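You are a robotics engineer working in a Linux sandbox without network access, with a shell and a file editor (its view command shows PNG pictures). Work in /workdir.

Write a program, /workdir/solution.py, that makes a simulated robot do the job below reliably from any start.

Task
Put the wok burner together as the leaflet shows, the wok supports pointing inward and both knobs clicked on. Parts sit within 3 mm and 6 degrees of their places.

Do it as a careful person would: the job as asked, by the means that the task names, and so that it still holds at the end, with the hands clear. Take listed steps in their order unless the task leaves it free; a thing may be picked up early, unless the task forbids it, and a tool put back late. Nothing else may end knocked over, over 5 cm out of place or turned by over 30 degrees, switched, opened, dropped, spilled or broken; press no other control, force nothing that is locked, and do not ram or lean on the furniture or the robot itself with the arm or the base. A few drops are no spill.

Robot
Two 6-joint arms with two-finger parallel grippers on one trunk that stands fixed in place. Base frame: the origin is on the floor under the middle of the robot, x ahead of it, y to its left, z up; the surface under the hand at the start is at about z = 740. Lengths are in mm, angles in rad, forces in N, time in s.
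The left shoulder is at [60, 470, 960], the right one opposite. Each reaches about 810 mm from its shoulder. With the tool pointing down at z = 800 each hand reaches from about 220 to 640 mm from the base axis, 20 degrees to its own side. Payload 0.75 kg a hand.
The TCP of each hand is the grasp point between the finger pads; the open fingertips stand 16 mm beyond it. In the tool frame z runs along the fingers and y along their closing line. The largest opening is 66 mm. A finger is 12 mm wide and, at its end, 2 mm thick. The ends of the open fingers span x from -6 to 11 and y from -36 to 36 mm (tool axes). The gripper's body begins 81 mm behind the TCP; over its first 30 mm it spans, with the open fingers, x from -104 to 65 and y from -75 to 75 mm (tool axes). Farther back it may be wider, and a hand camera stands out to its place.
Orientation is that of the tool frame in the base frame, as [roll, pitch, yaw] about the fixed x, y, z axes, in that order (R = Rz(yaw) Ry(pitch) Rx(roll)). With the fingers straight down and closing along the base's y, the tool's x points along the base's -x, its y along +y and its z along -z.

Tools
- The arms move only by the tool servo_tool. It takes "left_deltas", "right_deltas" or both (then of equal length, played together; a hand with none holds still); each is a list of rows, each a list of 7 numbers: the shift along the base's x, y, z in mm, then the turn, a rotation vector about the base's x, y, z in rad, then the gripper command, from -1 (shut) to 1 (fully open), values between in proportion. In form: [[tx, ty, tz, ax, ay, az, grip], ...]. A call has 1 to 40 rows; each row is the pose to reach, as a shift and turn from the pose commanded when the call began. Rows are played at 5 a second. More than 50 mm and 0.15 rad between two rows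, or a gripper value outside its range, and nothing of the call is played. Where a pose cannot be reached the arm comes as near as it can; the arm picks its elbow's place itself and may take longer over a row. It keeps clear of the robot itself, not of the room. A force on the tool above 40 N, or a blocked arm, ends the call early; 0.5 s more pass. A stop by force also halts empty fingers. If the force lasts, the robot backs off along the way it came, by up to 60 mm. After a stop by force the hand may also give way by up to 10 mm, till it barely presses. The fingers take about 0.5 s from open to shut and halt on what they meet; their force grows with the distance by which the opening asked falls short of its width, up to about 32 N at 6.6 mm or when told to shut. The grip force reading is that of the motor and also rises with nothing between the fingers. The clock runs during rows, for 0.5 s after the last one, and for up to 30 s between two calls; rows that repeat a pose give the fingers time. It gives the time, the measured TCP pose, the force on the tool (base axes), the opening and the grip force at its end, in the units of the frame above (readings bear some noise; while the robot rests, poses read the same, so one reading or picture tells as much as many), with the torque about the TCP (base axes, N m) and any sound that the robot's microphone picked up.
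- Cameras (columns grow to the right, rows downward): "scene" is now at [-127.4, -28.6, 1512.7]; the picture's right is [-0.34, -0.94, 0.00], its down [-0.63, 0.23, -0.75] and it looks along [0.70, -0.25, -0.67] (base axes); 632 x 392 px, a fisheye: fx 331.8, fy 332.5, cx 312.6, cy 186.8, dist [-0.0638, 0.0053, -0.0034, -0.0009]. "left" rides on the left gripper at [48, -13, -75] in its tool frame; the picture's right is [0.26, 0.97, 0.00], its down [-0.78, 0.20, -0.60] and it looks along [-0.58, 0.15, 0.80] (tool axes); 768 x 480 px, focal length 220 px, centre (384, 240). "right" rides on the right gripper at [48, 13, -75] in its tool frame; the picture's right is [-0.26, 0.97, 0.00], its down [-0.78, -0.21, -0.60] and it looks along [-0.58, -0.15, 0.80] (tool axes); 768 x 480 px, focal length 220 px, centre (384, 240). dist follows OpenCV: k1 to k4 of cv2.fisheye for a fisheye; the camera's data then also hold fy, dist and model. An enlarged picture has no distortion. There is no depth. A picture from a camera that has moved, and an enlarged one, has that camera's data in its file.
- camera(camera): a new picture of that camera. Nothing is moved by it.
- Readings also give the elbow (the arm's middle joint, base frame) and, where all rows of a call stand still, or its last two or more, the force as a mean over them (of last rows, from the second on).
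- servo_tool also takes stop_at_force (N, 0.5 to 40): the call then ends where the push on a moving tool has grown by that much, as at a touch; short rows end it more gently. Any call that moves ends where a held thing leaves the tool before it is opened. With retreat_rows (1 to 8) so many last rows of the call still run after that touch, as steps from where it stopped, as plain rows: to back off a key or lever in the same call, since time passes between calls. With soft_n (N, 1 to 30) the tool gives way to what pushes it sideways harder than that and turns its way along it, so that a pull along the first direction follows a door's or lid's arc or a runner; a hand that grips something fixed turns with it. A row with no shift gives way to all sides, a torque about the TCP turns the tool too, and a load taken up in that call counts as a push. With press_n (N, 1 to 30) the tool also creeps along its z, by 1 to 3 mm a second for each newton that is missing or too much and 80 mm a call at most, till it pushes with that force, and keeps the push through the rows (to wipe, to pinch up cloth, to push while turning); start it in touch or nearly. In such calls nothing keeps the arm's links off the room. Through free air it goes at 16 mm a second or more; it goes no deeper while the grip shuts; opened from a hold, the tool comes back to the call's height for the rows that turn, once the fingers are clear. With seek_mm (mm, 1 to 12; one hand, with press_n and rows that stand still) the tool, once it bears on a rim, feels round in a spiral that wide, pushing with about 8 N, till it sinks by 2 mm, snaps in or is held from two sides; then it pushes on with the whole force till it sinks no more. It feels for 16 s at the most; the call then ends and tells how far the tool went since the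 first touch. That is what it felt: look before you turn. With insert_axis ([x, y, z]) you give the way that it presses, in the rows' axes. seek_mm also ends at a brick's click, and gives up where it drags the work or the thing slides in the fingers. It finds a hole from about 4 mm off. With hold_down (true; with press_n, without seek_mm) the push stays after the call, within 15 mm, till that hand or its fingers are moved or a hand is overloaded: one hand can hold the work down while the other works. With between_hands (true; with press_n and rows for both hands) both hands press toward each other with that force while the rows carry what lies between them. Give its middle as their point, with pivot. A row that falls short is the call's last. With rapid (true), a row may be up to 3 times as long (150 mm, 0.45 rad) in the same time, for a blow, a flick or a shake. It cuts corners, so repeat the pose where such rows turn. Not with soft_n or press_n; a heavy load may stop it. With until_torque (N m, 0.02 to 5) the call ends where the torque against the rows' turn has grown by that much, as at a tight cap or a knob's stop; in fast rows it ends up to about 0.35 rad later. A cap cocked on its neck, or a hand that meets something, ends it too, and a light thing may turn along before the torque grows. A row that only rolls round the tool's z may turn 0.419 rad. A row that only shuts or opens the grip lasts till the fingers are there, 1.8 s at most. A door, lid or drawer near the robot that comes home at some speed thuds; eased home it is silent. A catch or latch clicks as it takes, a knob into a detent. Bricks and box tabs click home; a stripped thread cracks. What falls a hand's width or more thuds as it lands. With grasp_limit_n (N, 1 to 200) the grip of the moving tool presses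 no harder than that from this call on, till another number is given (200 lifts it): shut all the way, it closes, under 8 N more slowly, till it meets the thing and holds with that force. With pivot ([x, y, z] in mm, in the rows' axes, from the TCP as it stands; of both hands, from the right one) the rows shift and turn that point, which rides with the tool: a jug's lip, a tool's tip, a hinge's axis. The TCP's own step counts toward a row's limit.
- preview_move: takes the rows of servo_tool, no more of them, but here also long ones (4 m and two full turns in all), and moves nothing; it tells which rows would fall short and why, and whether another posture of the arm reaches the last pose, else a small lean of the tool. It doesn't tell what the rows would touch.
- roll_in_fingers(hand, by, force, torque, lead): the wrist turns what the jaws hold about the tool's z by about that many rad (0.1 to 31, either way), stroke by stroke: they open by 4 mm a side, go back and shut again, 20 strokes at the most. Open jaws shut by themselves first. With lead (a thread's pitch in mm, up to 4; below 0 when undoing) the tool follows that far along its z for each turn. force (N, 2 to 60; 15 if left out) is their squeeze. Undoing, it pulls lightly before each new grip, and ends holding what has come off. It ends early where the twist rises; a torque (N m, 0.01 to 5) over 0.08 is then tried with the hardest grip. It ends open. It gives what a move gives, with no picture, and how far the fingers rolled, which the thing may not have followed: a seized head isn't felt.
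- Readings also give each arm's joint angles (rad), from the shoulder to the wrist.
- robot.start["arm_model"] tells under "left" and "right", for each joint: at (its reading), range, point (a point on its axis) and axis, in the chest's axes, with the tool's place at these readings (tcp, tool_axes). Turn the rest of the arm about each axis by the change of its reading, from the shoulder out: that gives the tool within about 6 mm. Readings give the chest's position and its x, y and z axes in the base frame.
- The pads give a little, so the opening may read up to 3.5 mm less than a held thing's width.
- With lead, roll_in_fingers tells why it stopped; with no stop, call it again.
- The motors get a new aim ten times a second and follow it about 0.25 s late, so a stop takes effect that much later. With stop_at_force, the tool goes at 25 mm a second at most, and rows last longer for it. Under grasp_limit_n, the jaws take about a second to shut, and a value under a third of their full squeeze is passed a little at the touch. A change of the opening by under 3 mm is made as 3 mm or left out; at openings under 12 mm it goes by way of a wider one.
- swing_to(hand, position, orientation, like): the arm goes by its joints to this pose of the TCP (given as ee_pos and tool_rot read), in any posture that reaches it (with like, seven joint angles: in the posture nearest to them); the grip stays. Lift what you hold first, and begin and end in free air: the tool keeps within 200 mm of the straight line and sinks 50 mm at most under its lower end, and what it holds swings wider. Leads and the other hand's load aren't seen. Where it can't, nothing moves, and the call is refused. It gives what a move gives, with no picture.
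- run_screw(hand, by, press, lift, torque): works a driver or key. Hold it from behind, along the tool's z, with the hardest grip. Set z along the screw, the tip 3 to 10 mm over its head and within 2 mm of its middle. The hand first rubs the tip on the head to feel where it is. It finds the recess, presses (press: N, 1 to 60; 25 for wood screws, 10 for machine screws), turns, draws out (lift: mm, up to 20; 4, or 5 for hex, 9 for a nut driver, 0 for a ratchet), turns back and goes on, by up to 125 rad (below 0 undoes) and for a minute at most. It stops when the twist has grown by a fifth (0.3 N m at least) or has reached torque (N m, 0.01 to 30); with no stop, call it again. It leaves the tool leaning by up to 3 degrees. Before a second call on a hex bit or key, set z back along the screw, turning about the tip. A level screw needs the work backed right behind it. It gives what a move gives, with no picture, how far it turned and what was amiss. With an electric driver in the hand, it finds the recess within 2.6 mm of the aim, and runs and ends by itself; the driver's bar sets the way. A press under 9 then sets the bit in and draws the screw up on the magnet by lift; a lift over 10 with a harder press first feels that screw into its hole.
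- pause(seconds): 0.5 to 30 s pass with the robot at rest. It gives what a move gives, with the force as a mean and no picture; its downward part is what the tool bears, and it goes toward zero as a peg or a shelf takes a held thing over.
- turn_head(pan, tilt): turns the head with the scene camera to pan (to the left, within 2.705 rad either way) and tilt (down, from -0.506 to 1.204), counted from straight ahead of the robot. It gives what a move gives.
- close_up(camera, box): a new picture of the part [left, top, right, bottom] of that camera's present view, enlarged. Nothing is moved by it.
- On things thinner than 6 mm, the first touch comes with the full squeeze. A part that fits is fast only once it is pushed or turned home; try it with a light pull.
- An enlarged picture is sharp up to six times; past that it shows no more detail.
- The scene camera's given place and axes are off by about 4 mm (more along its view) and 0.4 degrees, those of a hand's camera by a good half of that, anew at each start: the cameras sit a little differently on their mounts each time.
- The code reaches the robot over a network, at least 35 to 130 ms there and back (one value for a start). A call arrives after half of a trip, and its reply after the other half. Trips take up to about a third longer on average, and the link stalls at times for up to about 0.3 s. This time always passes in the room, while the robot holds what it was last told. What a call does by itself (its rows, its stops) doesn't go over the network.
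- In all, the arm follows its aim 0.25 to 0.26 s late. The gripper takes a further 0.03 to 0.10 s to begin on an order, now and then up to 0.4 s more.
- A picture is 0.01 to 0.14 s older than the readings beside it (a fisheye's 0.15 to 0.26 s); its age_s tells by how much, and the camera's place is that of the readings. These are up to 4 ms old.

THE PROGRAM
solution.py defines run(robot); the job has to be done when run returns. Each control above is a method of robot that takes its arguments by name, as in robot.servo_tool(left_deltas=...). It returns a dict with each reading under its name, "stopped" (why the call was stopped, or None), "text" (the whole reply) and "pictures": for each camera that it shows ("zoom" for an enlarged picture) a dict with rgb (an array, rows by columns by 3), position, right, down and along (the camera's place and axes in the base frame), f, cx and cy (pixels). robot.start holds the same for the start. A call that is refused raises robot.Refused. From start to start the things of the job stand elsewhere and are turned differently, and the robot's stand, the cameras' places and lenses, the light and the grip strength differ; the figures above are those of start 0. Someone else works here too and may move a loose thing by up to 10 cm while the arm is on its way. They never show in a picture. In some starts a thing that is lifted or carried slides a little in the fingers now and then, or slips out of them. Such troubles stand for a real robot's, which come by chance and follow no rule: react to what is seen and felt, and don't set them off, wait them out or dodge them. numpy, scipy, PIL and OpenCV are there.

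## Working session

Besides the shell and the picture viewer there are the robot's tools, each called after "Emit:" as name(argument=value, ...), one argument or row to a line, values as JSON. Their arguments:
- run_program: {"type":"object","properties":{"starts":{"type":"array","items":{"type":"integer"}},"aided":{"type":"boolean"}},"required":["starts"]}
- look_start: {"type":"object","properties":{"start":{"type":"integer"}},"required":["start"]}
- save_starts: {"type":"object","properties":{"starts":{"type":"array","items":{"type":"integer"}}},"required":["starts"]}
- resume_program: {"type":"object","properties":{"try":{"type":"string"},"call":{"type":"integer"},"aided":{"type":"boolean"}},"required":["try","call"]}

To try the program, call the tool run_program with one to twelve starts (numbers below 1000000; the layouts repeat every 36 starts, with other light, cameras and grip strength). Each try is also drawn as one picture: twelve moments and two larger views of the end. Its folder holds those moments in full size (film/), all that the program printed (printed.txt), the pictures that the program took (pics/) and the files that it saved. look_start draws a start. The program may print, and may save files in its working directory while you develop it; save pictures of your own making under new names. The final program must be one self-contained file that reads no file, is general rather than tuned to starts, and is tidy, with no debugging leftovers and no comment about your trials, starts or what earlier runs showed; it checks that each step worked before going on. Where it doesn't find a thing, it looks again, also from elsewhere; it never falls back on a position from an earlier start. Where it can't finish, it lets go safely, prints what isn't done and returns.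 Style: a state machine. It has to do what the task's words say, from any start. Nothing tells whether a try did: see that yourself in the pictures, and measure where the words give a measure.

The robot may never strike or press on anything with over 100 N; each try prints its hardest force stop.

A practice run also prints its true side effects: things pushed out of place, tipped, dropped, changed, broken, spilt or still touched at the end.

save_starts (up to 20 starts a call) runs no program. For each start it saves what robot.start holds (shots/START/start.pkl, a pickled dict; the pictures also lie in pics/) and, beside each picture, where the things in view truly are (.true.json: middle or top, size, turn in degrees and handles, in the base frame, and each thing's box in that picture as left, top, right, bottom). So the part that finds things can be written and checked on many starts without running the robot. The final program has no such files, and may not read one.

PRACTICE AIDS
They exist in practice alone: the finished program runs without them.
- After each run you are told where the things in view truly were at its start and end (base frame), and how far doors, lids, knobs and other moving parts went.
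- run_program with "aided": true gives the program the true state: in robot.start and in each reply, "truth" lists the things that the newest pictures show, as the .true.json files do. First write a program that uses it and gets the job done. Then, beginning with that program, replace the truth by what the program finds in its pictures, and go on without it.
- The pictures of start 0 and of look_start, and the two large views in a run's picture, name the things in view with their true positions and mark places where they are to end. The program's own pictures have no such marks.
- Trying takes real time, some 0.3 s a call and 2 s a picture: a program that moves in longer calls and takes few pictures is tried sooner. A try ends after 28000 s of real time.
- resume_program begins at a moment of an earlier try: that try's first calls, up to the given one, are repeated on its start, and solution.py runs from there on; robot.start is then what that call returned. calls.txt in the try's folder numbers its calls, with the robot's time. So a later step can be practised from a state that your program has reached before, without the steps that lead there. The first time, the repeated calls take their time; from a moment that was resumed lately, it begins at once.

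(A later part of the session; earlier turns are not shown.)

View /workdir/v/a.png

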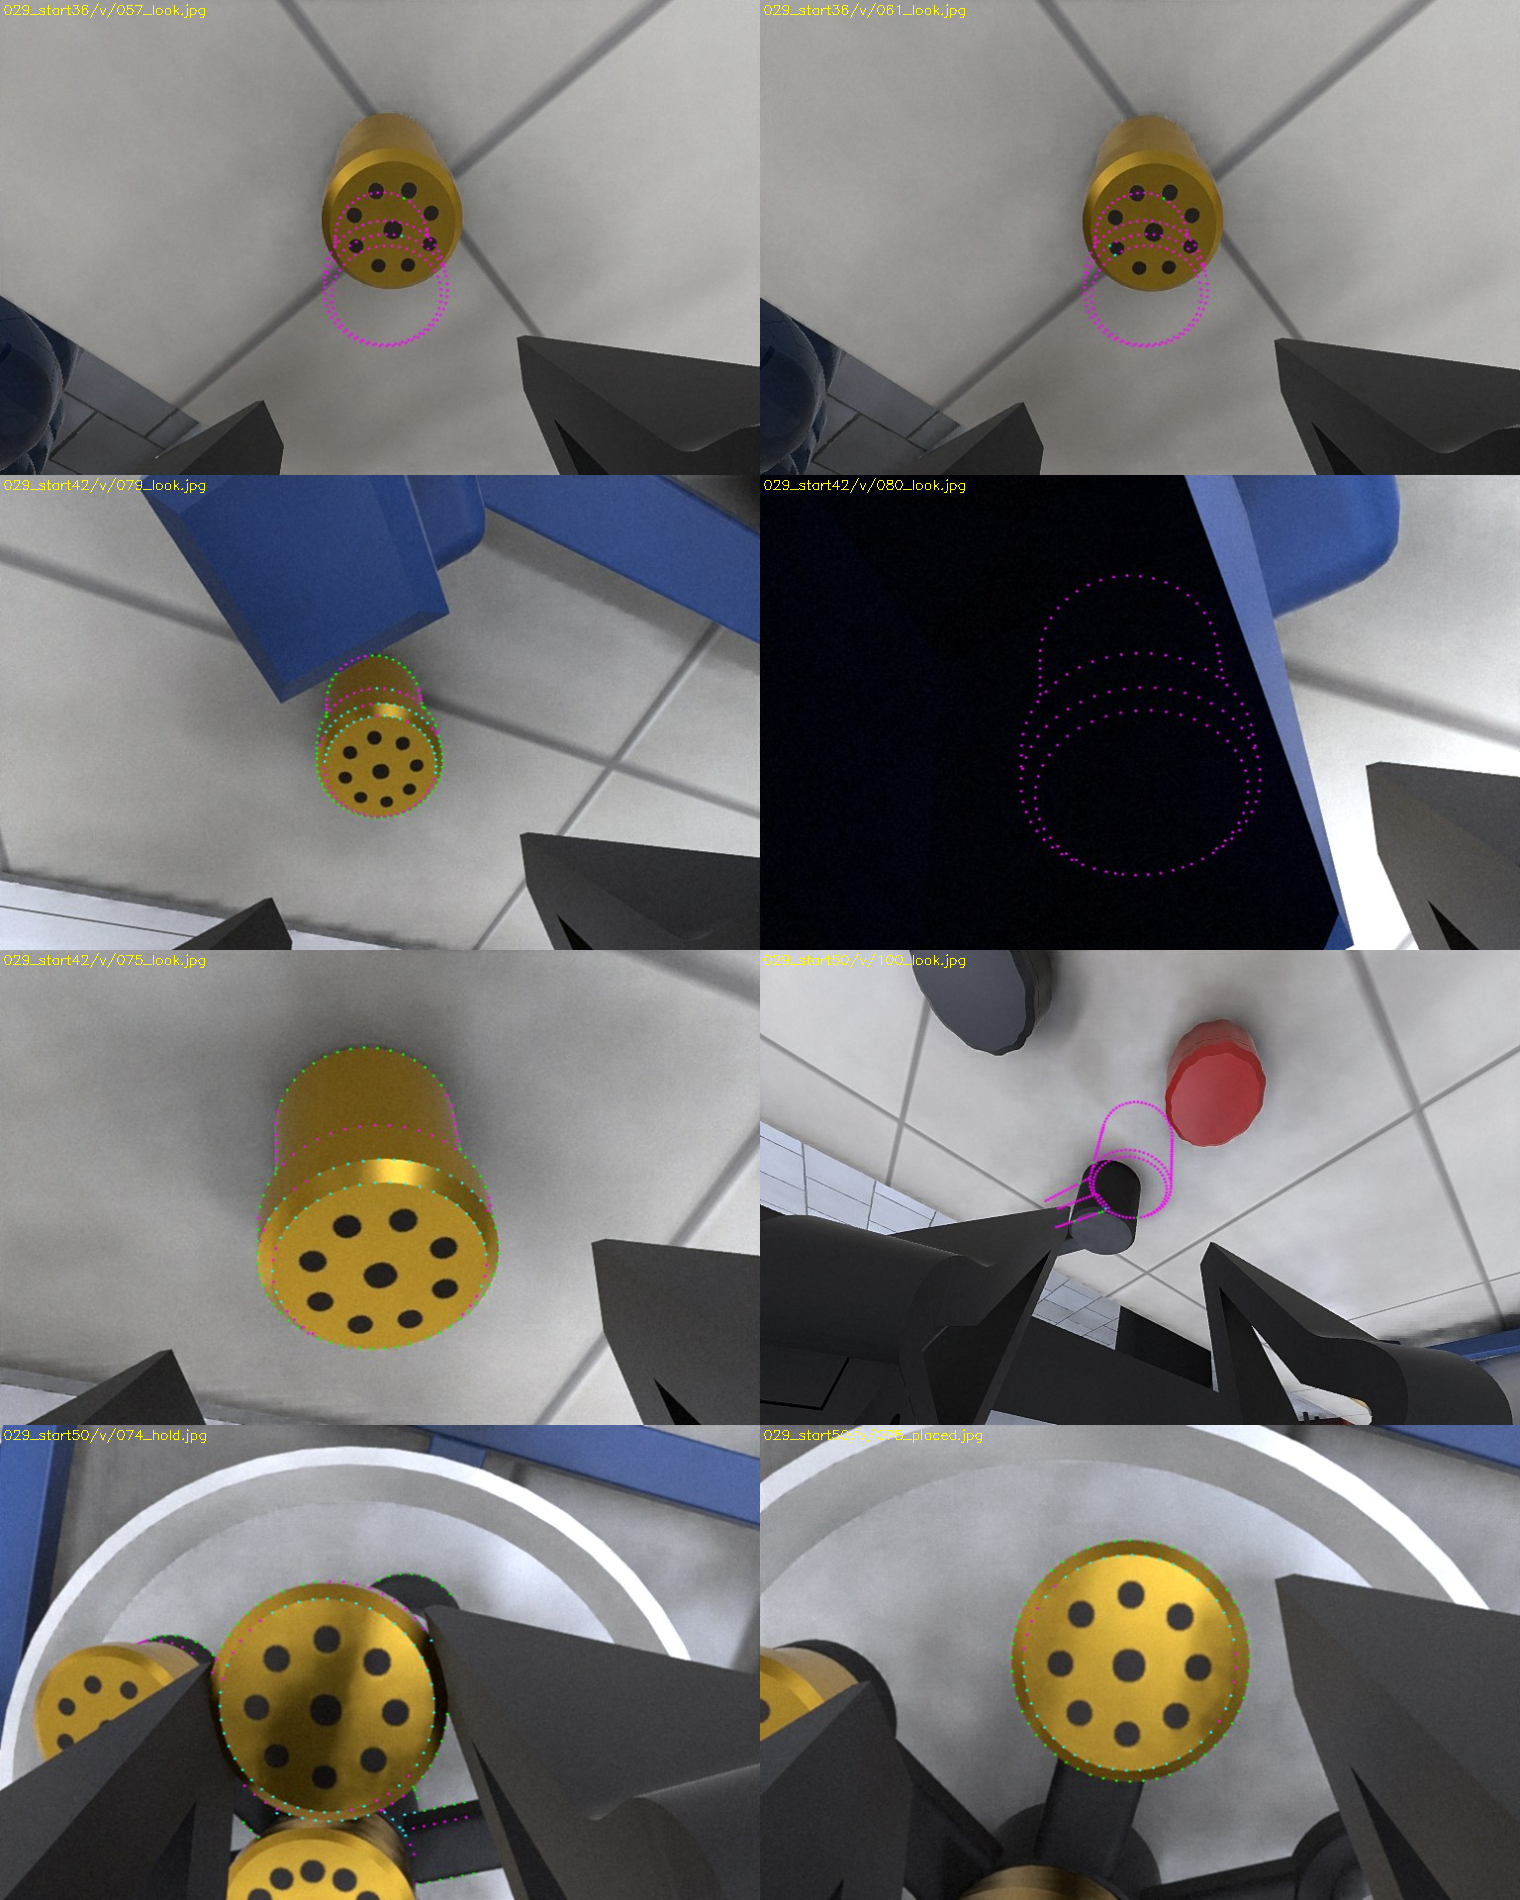

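```bash
cd /workdir && wc -l src/*.py && cat src/a_geom.py src/b_shape.py src/c_vision.py
```

```text
    84 src/a_geom.py
   122 src/b_shape.py
   250 src/c_vision.py
   175 src/d_parts.py
   279 src/e_arm.py
   122 src/f_eyes.py
   277 src/g_plan.py
   176 src/h_scene.py
   652 src/i_task.py
  2137 total
import collections
import contextlib
import dataclasses
import functools
import itertools
import math

import cv2
import numpy as np
from scipy.spatial import ConvexHull
from scipy.spatial.transform import Rotation

cv2.setNumThreads(1)

UP = np.array([0.0, 0.0, 1.0])
DEG = math.pi / 180


# ---------------------------------------------------------------- rigid motions

def rot(vector):
    return cv2.Rodrigues(np.asarray(vector, float))[0]


def rotvec(matrix):
    return Rotation.from_matrix(matrix[:3, :3]).as_rotvec()


def pose(place=(0, 0, 0), turn=np.eye(3)):
    """A rigid motion, or one for each of many turns."""
    T = np.zeros(np.shape(turn)[:-2] + (4, 4))
    T[..., :3, :3], T[..., :3, 3], T[..., 3, 3] = turn, place, 1
    return T


def upright(x, y, z, yaw=0.0):
    return pose((x, y, z), rot(UP * yaw))


def inv(T):
    return pose(-T[:3, :3].T @ T[:3, 3], T[:3, :3].T)


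def apply(T, points):
    return np.asarray(points, float) @ T[:3, :3].T + T[:3, 3]


def shifted(T, shift):
    T = T.copy()
    T[..., :3, 3] += shift
    return T


def twist(pivot, shift, turn):
    """The motion that turns about the pivot and then shifts."""
    R = rot(turn)
    return pose(pivot - R @ pivot + shift, R)


def norm(v):
    return float(np.linalg.norm(v))


def unit(v):
    v = np.asarray(v, float)
    return v / np.maximum(np.linalg.norm(v, axis=-1, keepdims=True), 1e-12)


def wrap(angle, period=2 * math.pi):
    return (angle + period / 2) % period - period / 2


def yaw_of(T):
    return math.atan2(T[1, 0] - T[0, 1], T[0, 0] + T[1, 1])


def angle_between(a, b):
    return math.atan2(norm(np.cross(a, b)), float(np.dot(a, b)))


def turn_onto(a, b):
    """The shortest rotation vector that takes direction a onto b."""
    return unit(np.cross(a, b)) * angle_between(a, b)


# ---------------------------------------------------------------- shapes

BLUE, BRASS, RED, BLACK, STEEL, WHITE, GREY = range(7)


class Shape:
    """A rigid body made of convex blocks and of bodies turned about upright axes."""

    def __init__(self, step=2.0, faint=False):
        self.step = step
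        self.faint = faint                 # coloured like the table, so known by its edges alone
        self.edges = np.zeros((0, 13))     # point, tangent, the two face normals, paint
        self.cones = np.zeros((0, 7))      # x, y, r0, z0, r1, z1, paint
        self.planes = []                   # the faces of each block
        self.extent = 0.0                  # how far it reaches from its origin

    def _add_edges(self, points, tangents, first, second, paint):
        columns = [np.broadcast_to(c, points.shape) for c in (points, tangents, first, second)]
        self.edges = np.vstack([self.edges, np.c_[np.hstack(columns), np.full(len(points), paint)]])

    def block(self, corners, paint, drawn=True):
        corners = np.asarray(corners, float)
        hull = ConvexHull(corners)
        self.extent = max(self.extent, *np.linalg.norm(corners, axis=1))
        self.planes.append(np.unique(hull.equations.round(5), axis=0))
        for i, neighbours in enumerate(hull.neighbors if drawn else ()):
            for k, j in enumerate(neighbours):
                first, second = hull.equations[[i, j], :3]
                if j > i and first @ second < 0.999:
                    a, b = corners[np.delete(hull.simplices[i], k)]
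                    count = int(norm(b - a) / self.step)
                    along = (np.arange(count)[:, None] + 0.5) / max(count, 1)
                    self._add_edges(a + along * (b - a), unit(b - a), first, second, paint)
        return self

    def box(self, xs, ys, zs, paint, at=np.eye(4), bevel=0.0, drawn=True):
        corners = np.array(list(itertools.product(xs, ys, zs)), float)
        if bevel:
            inward = np.sign(corners.mean(0) - corners) * bevel
            corners = np.vstack([corners + inward * (1 - axis) for axis in np.eye(3)])
        return self.block(apply(at, corners), paint, drawn)

    def turned(self, profile, paint, x=0.0, y=0.0):
        """The profile lists (radius, height) upward along the outside."""
        profile = np.array(profile, float)
        self.extent = max(self.extent, *np.linalg.norm(profile, axis=1) + math.hypot(x, y))
        run = unit(np.diff(profile, axis=0))
        normals = np.c_[run[:, 1], -run[:, 0]]
        for a, b in zip(profile, profile[1:]):
            self.cones = np.vstack([self.cones, [x, y, *a, *b, paint]])
        closed = np.allclose(profile[0], profile[-1])
        for i in range(0 if closed else 1, len(profile) - 1):
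            radius, z = profile[i]
            count = int(np.clip(2 * math.pi * radius / self.step, 20, 180))
            angles = np.arange(count) * 2 * math.pi / count
            out = np.c_[np.cos(angles), np.sin(angles), np.zeros(count)]
            faces = [out * n[0] + UP * n[1] for n in (normals[i - 1], normals[i])]
            self._add_edges(out * radius + [x, y, z], np.cross(UP, out), *faces, paint)
        return self

    def outline(self, eye):
        """Points on the contours as seen from the eye, before any hiding.

        Gives points, tangents, outward directions, paints and which are silhouettes."""
        e = self.edges
        sight = unit(eye - e[:, :3])
        first, second = (sight * e[:, 6:9]).sum(1), (sight * e[:, 9:12]).sum(1)
        sharp = (e[:, 6:9] * e[:, 9:12]).sum(1) < 0.8
        rim = first * second < 0
        keep = rim | (sharp & (np.minimum(first, second) > 0.1))
        rows = [np.c_[e[keep, :6], e[keep, 6:9] + e[keep, 9:12], e[keep, 12], rim[keep]]]
        for x, y, r0, z0, r1, z1, paint in self.cones:
            length = math.hypot(r1 - r0, z1 - z0)
            count = int(length / self.step)
            far = math.hypot(eye[0] - x, eye[1] - y)
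            if z1 <= z0 or count == 0 or far < 1e-6:
                continue
            cosine = (r0 + (r1 - r0) * (eye[2] - z0) / (z1 - z0)) / far
            if abs(cosine) >= 1:
                continue
            along = (np.arange(count)[:, None] + 0.5) / count
            for side in (-1, 1):
                angle = math.atan2(eye[1] - y, eye[0] - x) + side * math.acos(cosine)
                out = np.array([math.cos(angle), math.sin(angle), 0.0])
                a, b = out * r0 + [x, y, z0], out * r1 + [x, y, z1]
                rest = np.r_[(b - a) / length, out, paint, 1]
                rows.append(np.c_[a + along * (b - a), np.tile(rest, (count, 1))])
        rows = np.vstack(rows)
        return rows[:, :3], rows[:, 3:6], rows[:, 6:9], rows[:, 9].astype(int), rows[:, 10] > 0

    def first_hit(self, eye, points):
        """How far each ray from the eye gets, as a share of the way to its point."""
        ray = points - eye
        hit = np.full(len(points), np.inf)
        with np.errstate(divide="ignore", invalid="ignore"):
            for planes in self.planes:
                rate = ray @ planes[:, :3].T
                share = -(planes[:, :3] @ eye + planes[:, 3]) / rate
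                enter = np.where(rate < 0, share, 0).max(1)
                leave = np.where(rate >= 0, share, np.inf).min(1)
                hit = np.where((enter < leave) & (enter > 0), np.minimum(hit, enter), hit)
            if len(self.cones):
                x, y, r0, z0, r1, z1, _ = self.cones.T
                dx, dy, dz = ray.T[:, :, None]
                ex, ey = eye[0] - x, eye[1] - y
                flat = z0 == z1
                slope = np.where(flat, 0, (r1 - r0) / (z1 - z0))
                at_eye = r0 + slope * (eye[2] - z0)
                a = dx * dx + dy * dy - (slope * dz) ** 2
                b = dx * ex + dy * ey - slope * dz * at_eye
                root = np.sqrt(b * b - a * (ex * ex + ey * ey - at_eye ** 2))
                for share in ((-b - root) / a, (-b + root) / a):
                    z = eye[2] + share * dz
                    ok = ~flat & (share > 0) & ((z - z0) * (z - z1) <= 0)
                    hit = np.minimum(hit, np.where(ok, share, np.inf).min(1))
                share = (z0 - eye[2]) / dz
                radius = np.hypot(ex + share * dx, ey + share * dy)
                ok = flat & (share > 0) & ((radius - r0) * (radius - r1) <= 0)
                hit = np.minimum(hit, np.where(ok, share, np.inf).min(1))
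        return hit


# ---------------------------------------------------------------- pictures

def ramp(x, low, high):
    return np.clip((x - low) / (high - low), 0, 1)


def likeness(rgb, paint):
    """How much each colour, taken relative to the table's, looks like the paint (0 to 1)."""
    r, g, b = np.moveaxis(np.log(rgb + 0.04), -1, 0)
    light = (r + g + b) / 3
    cold, ruddy = b - (r + g) / 2, r - g
    plain = ramp(np.abs(cold - 0.15), 0.55, 0.35) * ramp(np.abs(ruddy + 0.04), 0.35, 0.2)
    if paint == BLUE:
        return ramp(b - r, 0.18, 0.38) * ramp(light, -0.2, -0.45)
    if paint == BRASS:
        return ramp(-cold, 0.2, 0.5) * ramp(ruddy, 0.6, 0.45)
    if paint == RED:
        return ramp(ruddy, 0.12, 0.3) * ramp(g - b, 0.5, 0.3)
    if paint == BLACK:
        return ramp(light, -0.85, -1.25) * ramp(np.abs(cold - 0.1), 0.65, 0.4) * ramp(ruddy, 0.45, 0.3)
    if paint == WHITE:
        return plain * ramp(light, -1.0, -0.6)
    return plain * ramp(light, -1.7, -1.2)


class View:
    """One picture, with its camera's pose as the robot reads it."""

    def __init__(self, picture, white):
        self.image = picture["rgb"].astype(np.float32) / np.asarray(white, np.float32)
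        axes = np.array([picture["right"], picture["down"], picture["along"]], float).T
        self.pose = pose(picture["position"], Rotation.from_matrix(axes).as_matrix())
        self.f = picture["f"]
        self.centre = np.array([picture["cx"], picture["cy"]]) - 0.5
        self.dist = picture.get("dist") if picture.get("model") == "fisheye" else None
        self.size = np.array(self.image.shape[1::-1])
        self.blurred, self.maps = {}, {}
        self.clear = np.ones(self.image.shape[:2], np.float32)

    @property
    def eye(self):
        return self.pose[:3, 3]

    def project(self, points):
        q = (np.asarray(points, float) - self.eye) @ self.pose[:3, :3]
        flat = q[..., :2] / np.maximum(q[..., 2:], 1.0)
        if self.dist is not None:
            radius = np.linalg.norm(flat, axis=-1, keepdims=True) + 1e-9
            angle = np.arctan(radius)
            flat *= angle / radius * np.polyval([*self.dist[::-1], 1], angle ** 2)
        return flat * self.f + self.centre

    def rays(self, pixels):
        flat = (np.asarray(pixels, float) - self.centre) / self.f
        return np.concatenate([flat, np.ones_like(flat[..., :1])], -1) @ self.pose[:3, :3].T

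    def on_plane(self, pixels, z):
        rays = self.rays(pixels)
        return self.eye + rays * (z - self.eye[2]) / rays[..., 2:]

    def shows(self, pixels, margin=0):
        return ((pixels >= margin) & (pixels <= self.size - 1 - margin)).all(-1)

    def sample(self, pixels, blur=0.7):
        if blur not in self.blurred:
            self.blurred[blur] = cv2.GaussianBlur(self.image, (0, 0), blur)
        grid = np.ascontiguousarray(pixels, np.float32)
        return cv2.remap(self.blurred[blur], grid, None, cv2.INTER_LINEAR, borderMode=cv2.BORDER_REPLICATE)

    def screen(self, bodies):
        """Notes which pixels the bodies cover."""
        width, height = self.size // 4
        pixels = np.stack(np.meshgrid(np.arange(width), np.arange(height)), -1).reshape(-1, 2) * 4 + 1.5
        rays = unit(self.rays(pixels))
        clear = np.ones(len(pixels), np.float32)
        for shape, T in bodies:
            near = np.linalg.norm(np.cross(rays, T[:3, 3] - self.eye), axis=1) < shape.extent
            clear[near] *= shape.first_hit(apply(inv(T), self.eye), apply(inv(T), self.eye + 2000 * rays[near])) > 1
        self.clear *= cv2.resize(cv2.erode(clear.reshape(height, width), None), tuple(map(int, self.size)))

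    def map(self, paint, blur):
        """The likeness to a paint or, with none, the strength of edges by twice their direction."""
        blur = 2 ** (round(2 * math.log2(max(blur, 0.7))) / 2)
        if (paint, blur) not in self.maps:
            if paint is None:
                logs = np.log(cv2.GaussianBlur(self.image, (0, 0), max(0.8, blur / 3)) + 0.1)
                slope = (cv2.Sobel(logs, -1, 1, 0) + 1j * cv2.Sobel(logs, -1, 0, 1)) / 8 * max(1.2, blur / 3)
                doubled = (slope ** 2).mean(2)
                doubled = doubled / (np.abs(doubled) + 0.015 ** 2)
                plane = np.dstack([doubled.real, doubled.imag])
            else:
                plane = likeness(cv2.GaussianBlur(self.image, (0, 0), 0.7), paint)
            self.maps[paint, blur] = cv2.GaussianBlur(plane.astype(np.float32), (0, 0), blur)
        return self.maps[paint, blur]


def lookup(plane, pixels):
    """Values at a table of pixels; nought outside the picture."""
    return cv2.remap(plane, np.ascontiguousarray(pixels, np.float32), None, cv2.INTER_LINEAR)


class Contour:
    """The visible contour points of some bodies in one view, and the picture's edges near them."""

    def __init__(self, view, bodies, screens=(), creases=False):
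        eye = view.eye
        pieces = []
        for shape, T in bodies:
            points, tangents, outward, paints, rims = shape.outline(apply(inv(T), eye))
            pieces.append((apply(T, points), tangents @ T[:3, :3].T, outward @ T[:3, :3].T, paints, rims))
        points, tangents, outward, paints, rims = map(np.concatenate, zip(*pieces))
        normals = np.cross(tangents, unit(points - eye))
        keep = (np.linalg.norm(normals, axis=1) > 0.2) & view.shows(view.project(points), 3)
        keep &= ((points - eye) @ view.pose[:3, 2] > 15) & (rims | creases)
        normals = unit(normals) * np.sign((normals * outward).sum(1) + 1e-9)[:, None]
        points, normals, paints, rims, outward = (a[keep] for a in (points, normals, paints, rims, outward))
        probes = points + 0.25 * np.where(rims[:, None], normals, unit(outward))
        keep = np.ones(len(points), bool)
        for number, (shape, T) in enumerate((*screens, *bodies)):
            back = inv(T)
            hits = shape.first_hit(apply(back, eye), apply(back, probes[keep]))
            if number >= len(screens) and not shape.faint:
                rims[keep] &= np.isinf(hits)
            keep[keep] = hits > 1
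        self.view = view
        self.points, self.normals, self.paints, self.rims = (a[keep] for a in (points, normals, paints, rims))
        self.pixels = view.project(self.points)
        plane = self.normals @ view.pose[:3, :2]
        self.across = unit(plane)
        self.gain = view.f / np.linalg.norm(plane, axis=1) / ((self.points - eye) @ view.pose[:3, 2])

    def search(self, reach, count=3):
        """Looks across the contour for edges, up to reach pixels away; keeps the likeliest."""
        if not len(self.points):
            self.offsets = self.merits = np.zeros((0, count))
            return self
        stride = 1 if reach <= 14 else 2 if reach <= 32 else 4
        steps = np.arange(-int(reach / stride) - 4, int(reach / stride) + 5) * stride
        grid = self.pixels[:, None] + steps[None, :, None] * self.across[:, None]
        side = self.across[:, None, ::-1] * [1.5 * stride, -1.5 * stride]
        line = sum(self.view.sample(grid + k * side, 0.7 * stride) for k in (-1, 0, 1)) / 3
        slope = np.linalg.norm(line[:, 2:] - line[:, :-2], axis=2)
        level = np.linalg.norm(line[:, 1:-1], axis=2) + 0.25
        before, here, after = slope[:, 1:-3], slope[:, 2:-2], slope[:, 3:-1]
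        merit = ramp(here / level[:, 2:-2], 0.015, 0.09) * ((here >= before) & (here > after))
        for paint in np.unique(self.paints):
            rows = self.paints == paint
            like = likeness(line[rows], paint)
            outside = np.minimum(like[:, 6:], like[:, 5:-1])
            if paint == BLACK:
                like = likeness(0.65 * line[rows], paint)      # it may have a sheen
            inside = np.maximum(like[:, :-6], like[:, 1:-5])
            if paint in (BLUE, BRASS, RED, BLACK):
                fits = np.where(self.rims[rows, None], inside * (1 - 0.8 * outside), 0.6 * inside * outside)
            else:
                fits = 0.2 + 0.8 * inside if paint == STEEL else inside
            merit[rows] *= fits
        merit *= self.view.shows(grid[:, 3:-3], 2)
        places = steps[3:-3] + stride * 0.5 * (before - after) / np.minimum(before - 2 * here + after, -1e-6)
        best = np.argsort(-merit * (1 - 0.3 * np.abs(steps[3:-3]) / reach), axis=1)[:, :count]
        self.offsets = np.take_along_axis(places, best, 1)
        self.merits = np.take_along_axis(merit, best, 1)
        return self

    def jacobian(self, pivot):
        """Pixels across the contour for a shift of the bodies and a turn about the pivot."""
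        return np.c_[self.normals, np.cross(self.points - pivot, self.normals)] * self.gain[:, None]


def agreement(offsets, merits, expected, width):
    """For each contour point the edge that agrees best with the expected offset, and its weight."""
    weights = merits / (1 + ((offsets - expected[:, None]) / width) ** 2) ** 2
    best = weights.argmax(1)[:, None]
    return np.take_along_axis(offsets, best, 1)[:, 0], np.take_along_axis(weights, best, 1)[:, 0]


def scan(view, shape, poses, span, step):
    """Slides each pose level by up to span; gives the one that fits the picture best, and its score."""
    marks = np.arange(-int(span / step), int(span / step) + 1) * step
    shifts = np.array([(x, y, 0.0) for x in marks for y in marks if math.hypot(x, y) <= span + step / 2])
    best, top = poses[0], 0.0
    for T in poses:
        contour = Contour(view, [(shape, T)], creases=shape.faint)
        rows = np.flatnonzero(contour.paints != STEEL)
        rows = rows[::len(rows) // 150 + 1]
        if len(rows) < 12:
            continue
        points, across, paint = contour.points[rows], contour.across[rows], contour.paints[rows[0]]
        blur = 0.45 * step * float(np.median(contour.gain))
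        pixels = view.project(points + shifts[:, None])
        weights = lookup(view.clear, pixels)
        if shape.faint:
            doubled = np.c_[across[:, 0] ** 2 - across[:, 1] ** 2, 2 * across[:, 0] * across[:, 1]]
            merits = (lookup(view.map(None, blur), pixels) * doubled).sum(2)
        else:
            plane, aside = view.map(paint, blur), across * (1 + 1.6 * blur)
            merits = lookup(plane, pixels - aside) * (1 - lookup(plane, pixels + aside))
        scores = (merits * weights).sum(1) / np.maximum(weights.sum(1), 0.6 * len(rows))
        if scores.max() > top:
            best, top = shifted(T, shifts[scores.argmax()]), float(scores.max())
    return best, top


Match = collections.namedtuple("Match", "motion information quality count")


def fit(view, bodies, pivot, covariance, reaches, screens=(), motion=np.eye(4)):
    """Moves the bodies until their contours lie on the picture's edges.

    The covariance is that of their shift and their turn about the pivot; each reach (mm) is one round's."""
    prior = np.linalg.inv(covariance)
    faint, step = bodies[0][0].faint, bodies[0][0].step
    for reach in reaches:
        contour = Contour(view, [(shape, motion @ T) for shape, T in bodies], screens, faint or reach < 1.3)
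        if len(contour.points) < 8:
            return Match(motion, np.zeros((6, 6)), 0.0, 0)
        gain = float(np.median(contour.gain))
        contour.search(max(reach * gain, 3))
        centre = apply(motion, pivot)
        J, gone, x = contour.jacobian(centre), np.r_[centre - pivot, rotvec(motion)], np.zeros(6)
        for width in np.maximum(np.geomspace(0.7, 0.2, 6) * reach * gain, 0.8):
            offsets, weights = agreement(contour.offsets, contour.merits, J @ x, width)
            weights = weights * step / 5 / (0.4 * width ** 2 + (0.05 * gain) ** 2)
            information = J.T @ (J * weights[:, None])
            x = np.linalg.solve(information + prior, J.T @ (weights * offsets) - prior @ gone)
        motion = twist(centre, x[:3], x[3:]) @ motion
    judged = contour.rims | faint
    weights = agreement(contour.offsets, contour.merits, J @ x, max(0.7 * gain, 1.5))[1]
    return Match(motion, information, float(weights[judged].sum() / max(judged.sum(), 22)), int(judged.sum()))


def search(view, bodies, pivot, covariance, starts, screens=(), keep=4):
    """Fits roughly from each of the starting motions and finely from the likeliest; gives the best match."""
    def fit_from(start, reaches):
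        match = fit(view, [(shape, start @ T) for shape, T in bodies], apply(start, pivot), covariance, reaches, screens)
        return match._replace(motion=match.motion @ start)

    def judged(match):
        return match._replace(quality=match.quality * min(match.count / usual, 1))     # a pose that hides itself proves little

    rough = [fit_from(start, (3.5,)) for start in starts]
    usual = max(0.7 * np.median([match.count for match in rough]), 1)
    likeliest = sorted(map(judged, rough), key=lambda match: -match.quality)[:keep]
    return max((judged(fit_from(match.motion, (2.5, 1.2, 0.8))) for match in likeliest), key=lambda match: match.quality)


def spread(level, height, tilt, yaw):
    """A covariance for a shift (mm) and a turn (degrees)."""
    return np.diag(np.array([level, level, height, tilt * DEG, tilt * DEG, yaw * DEG]) ** 2)
```

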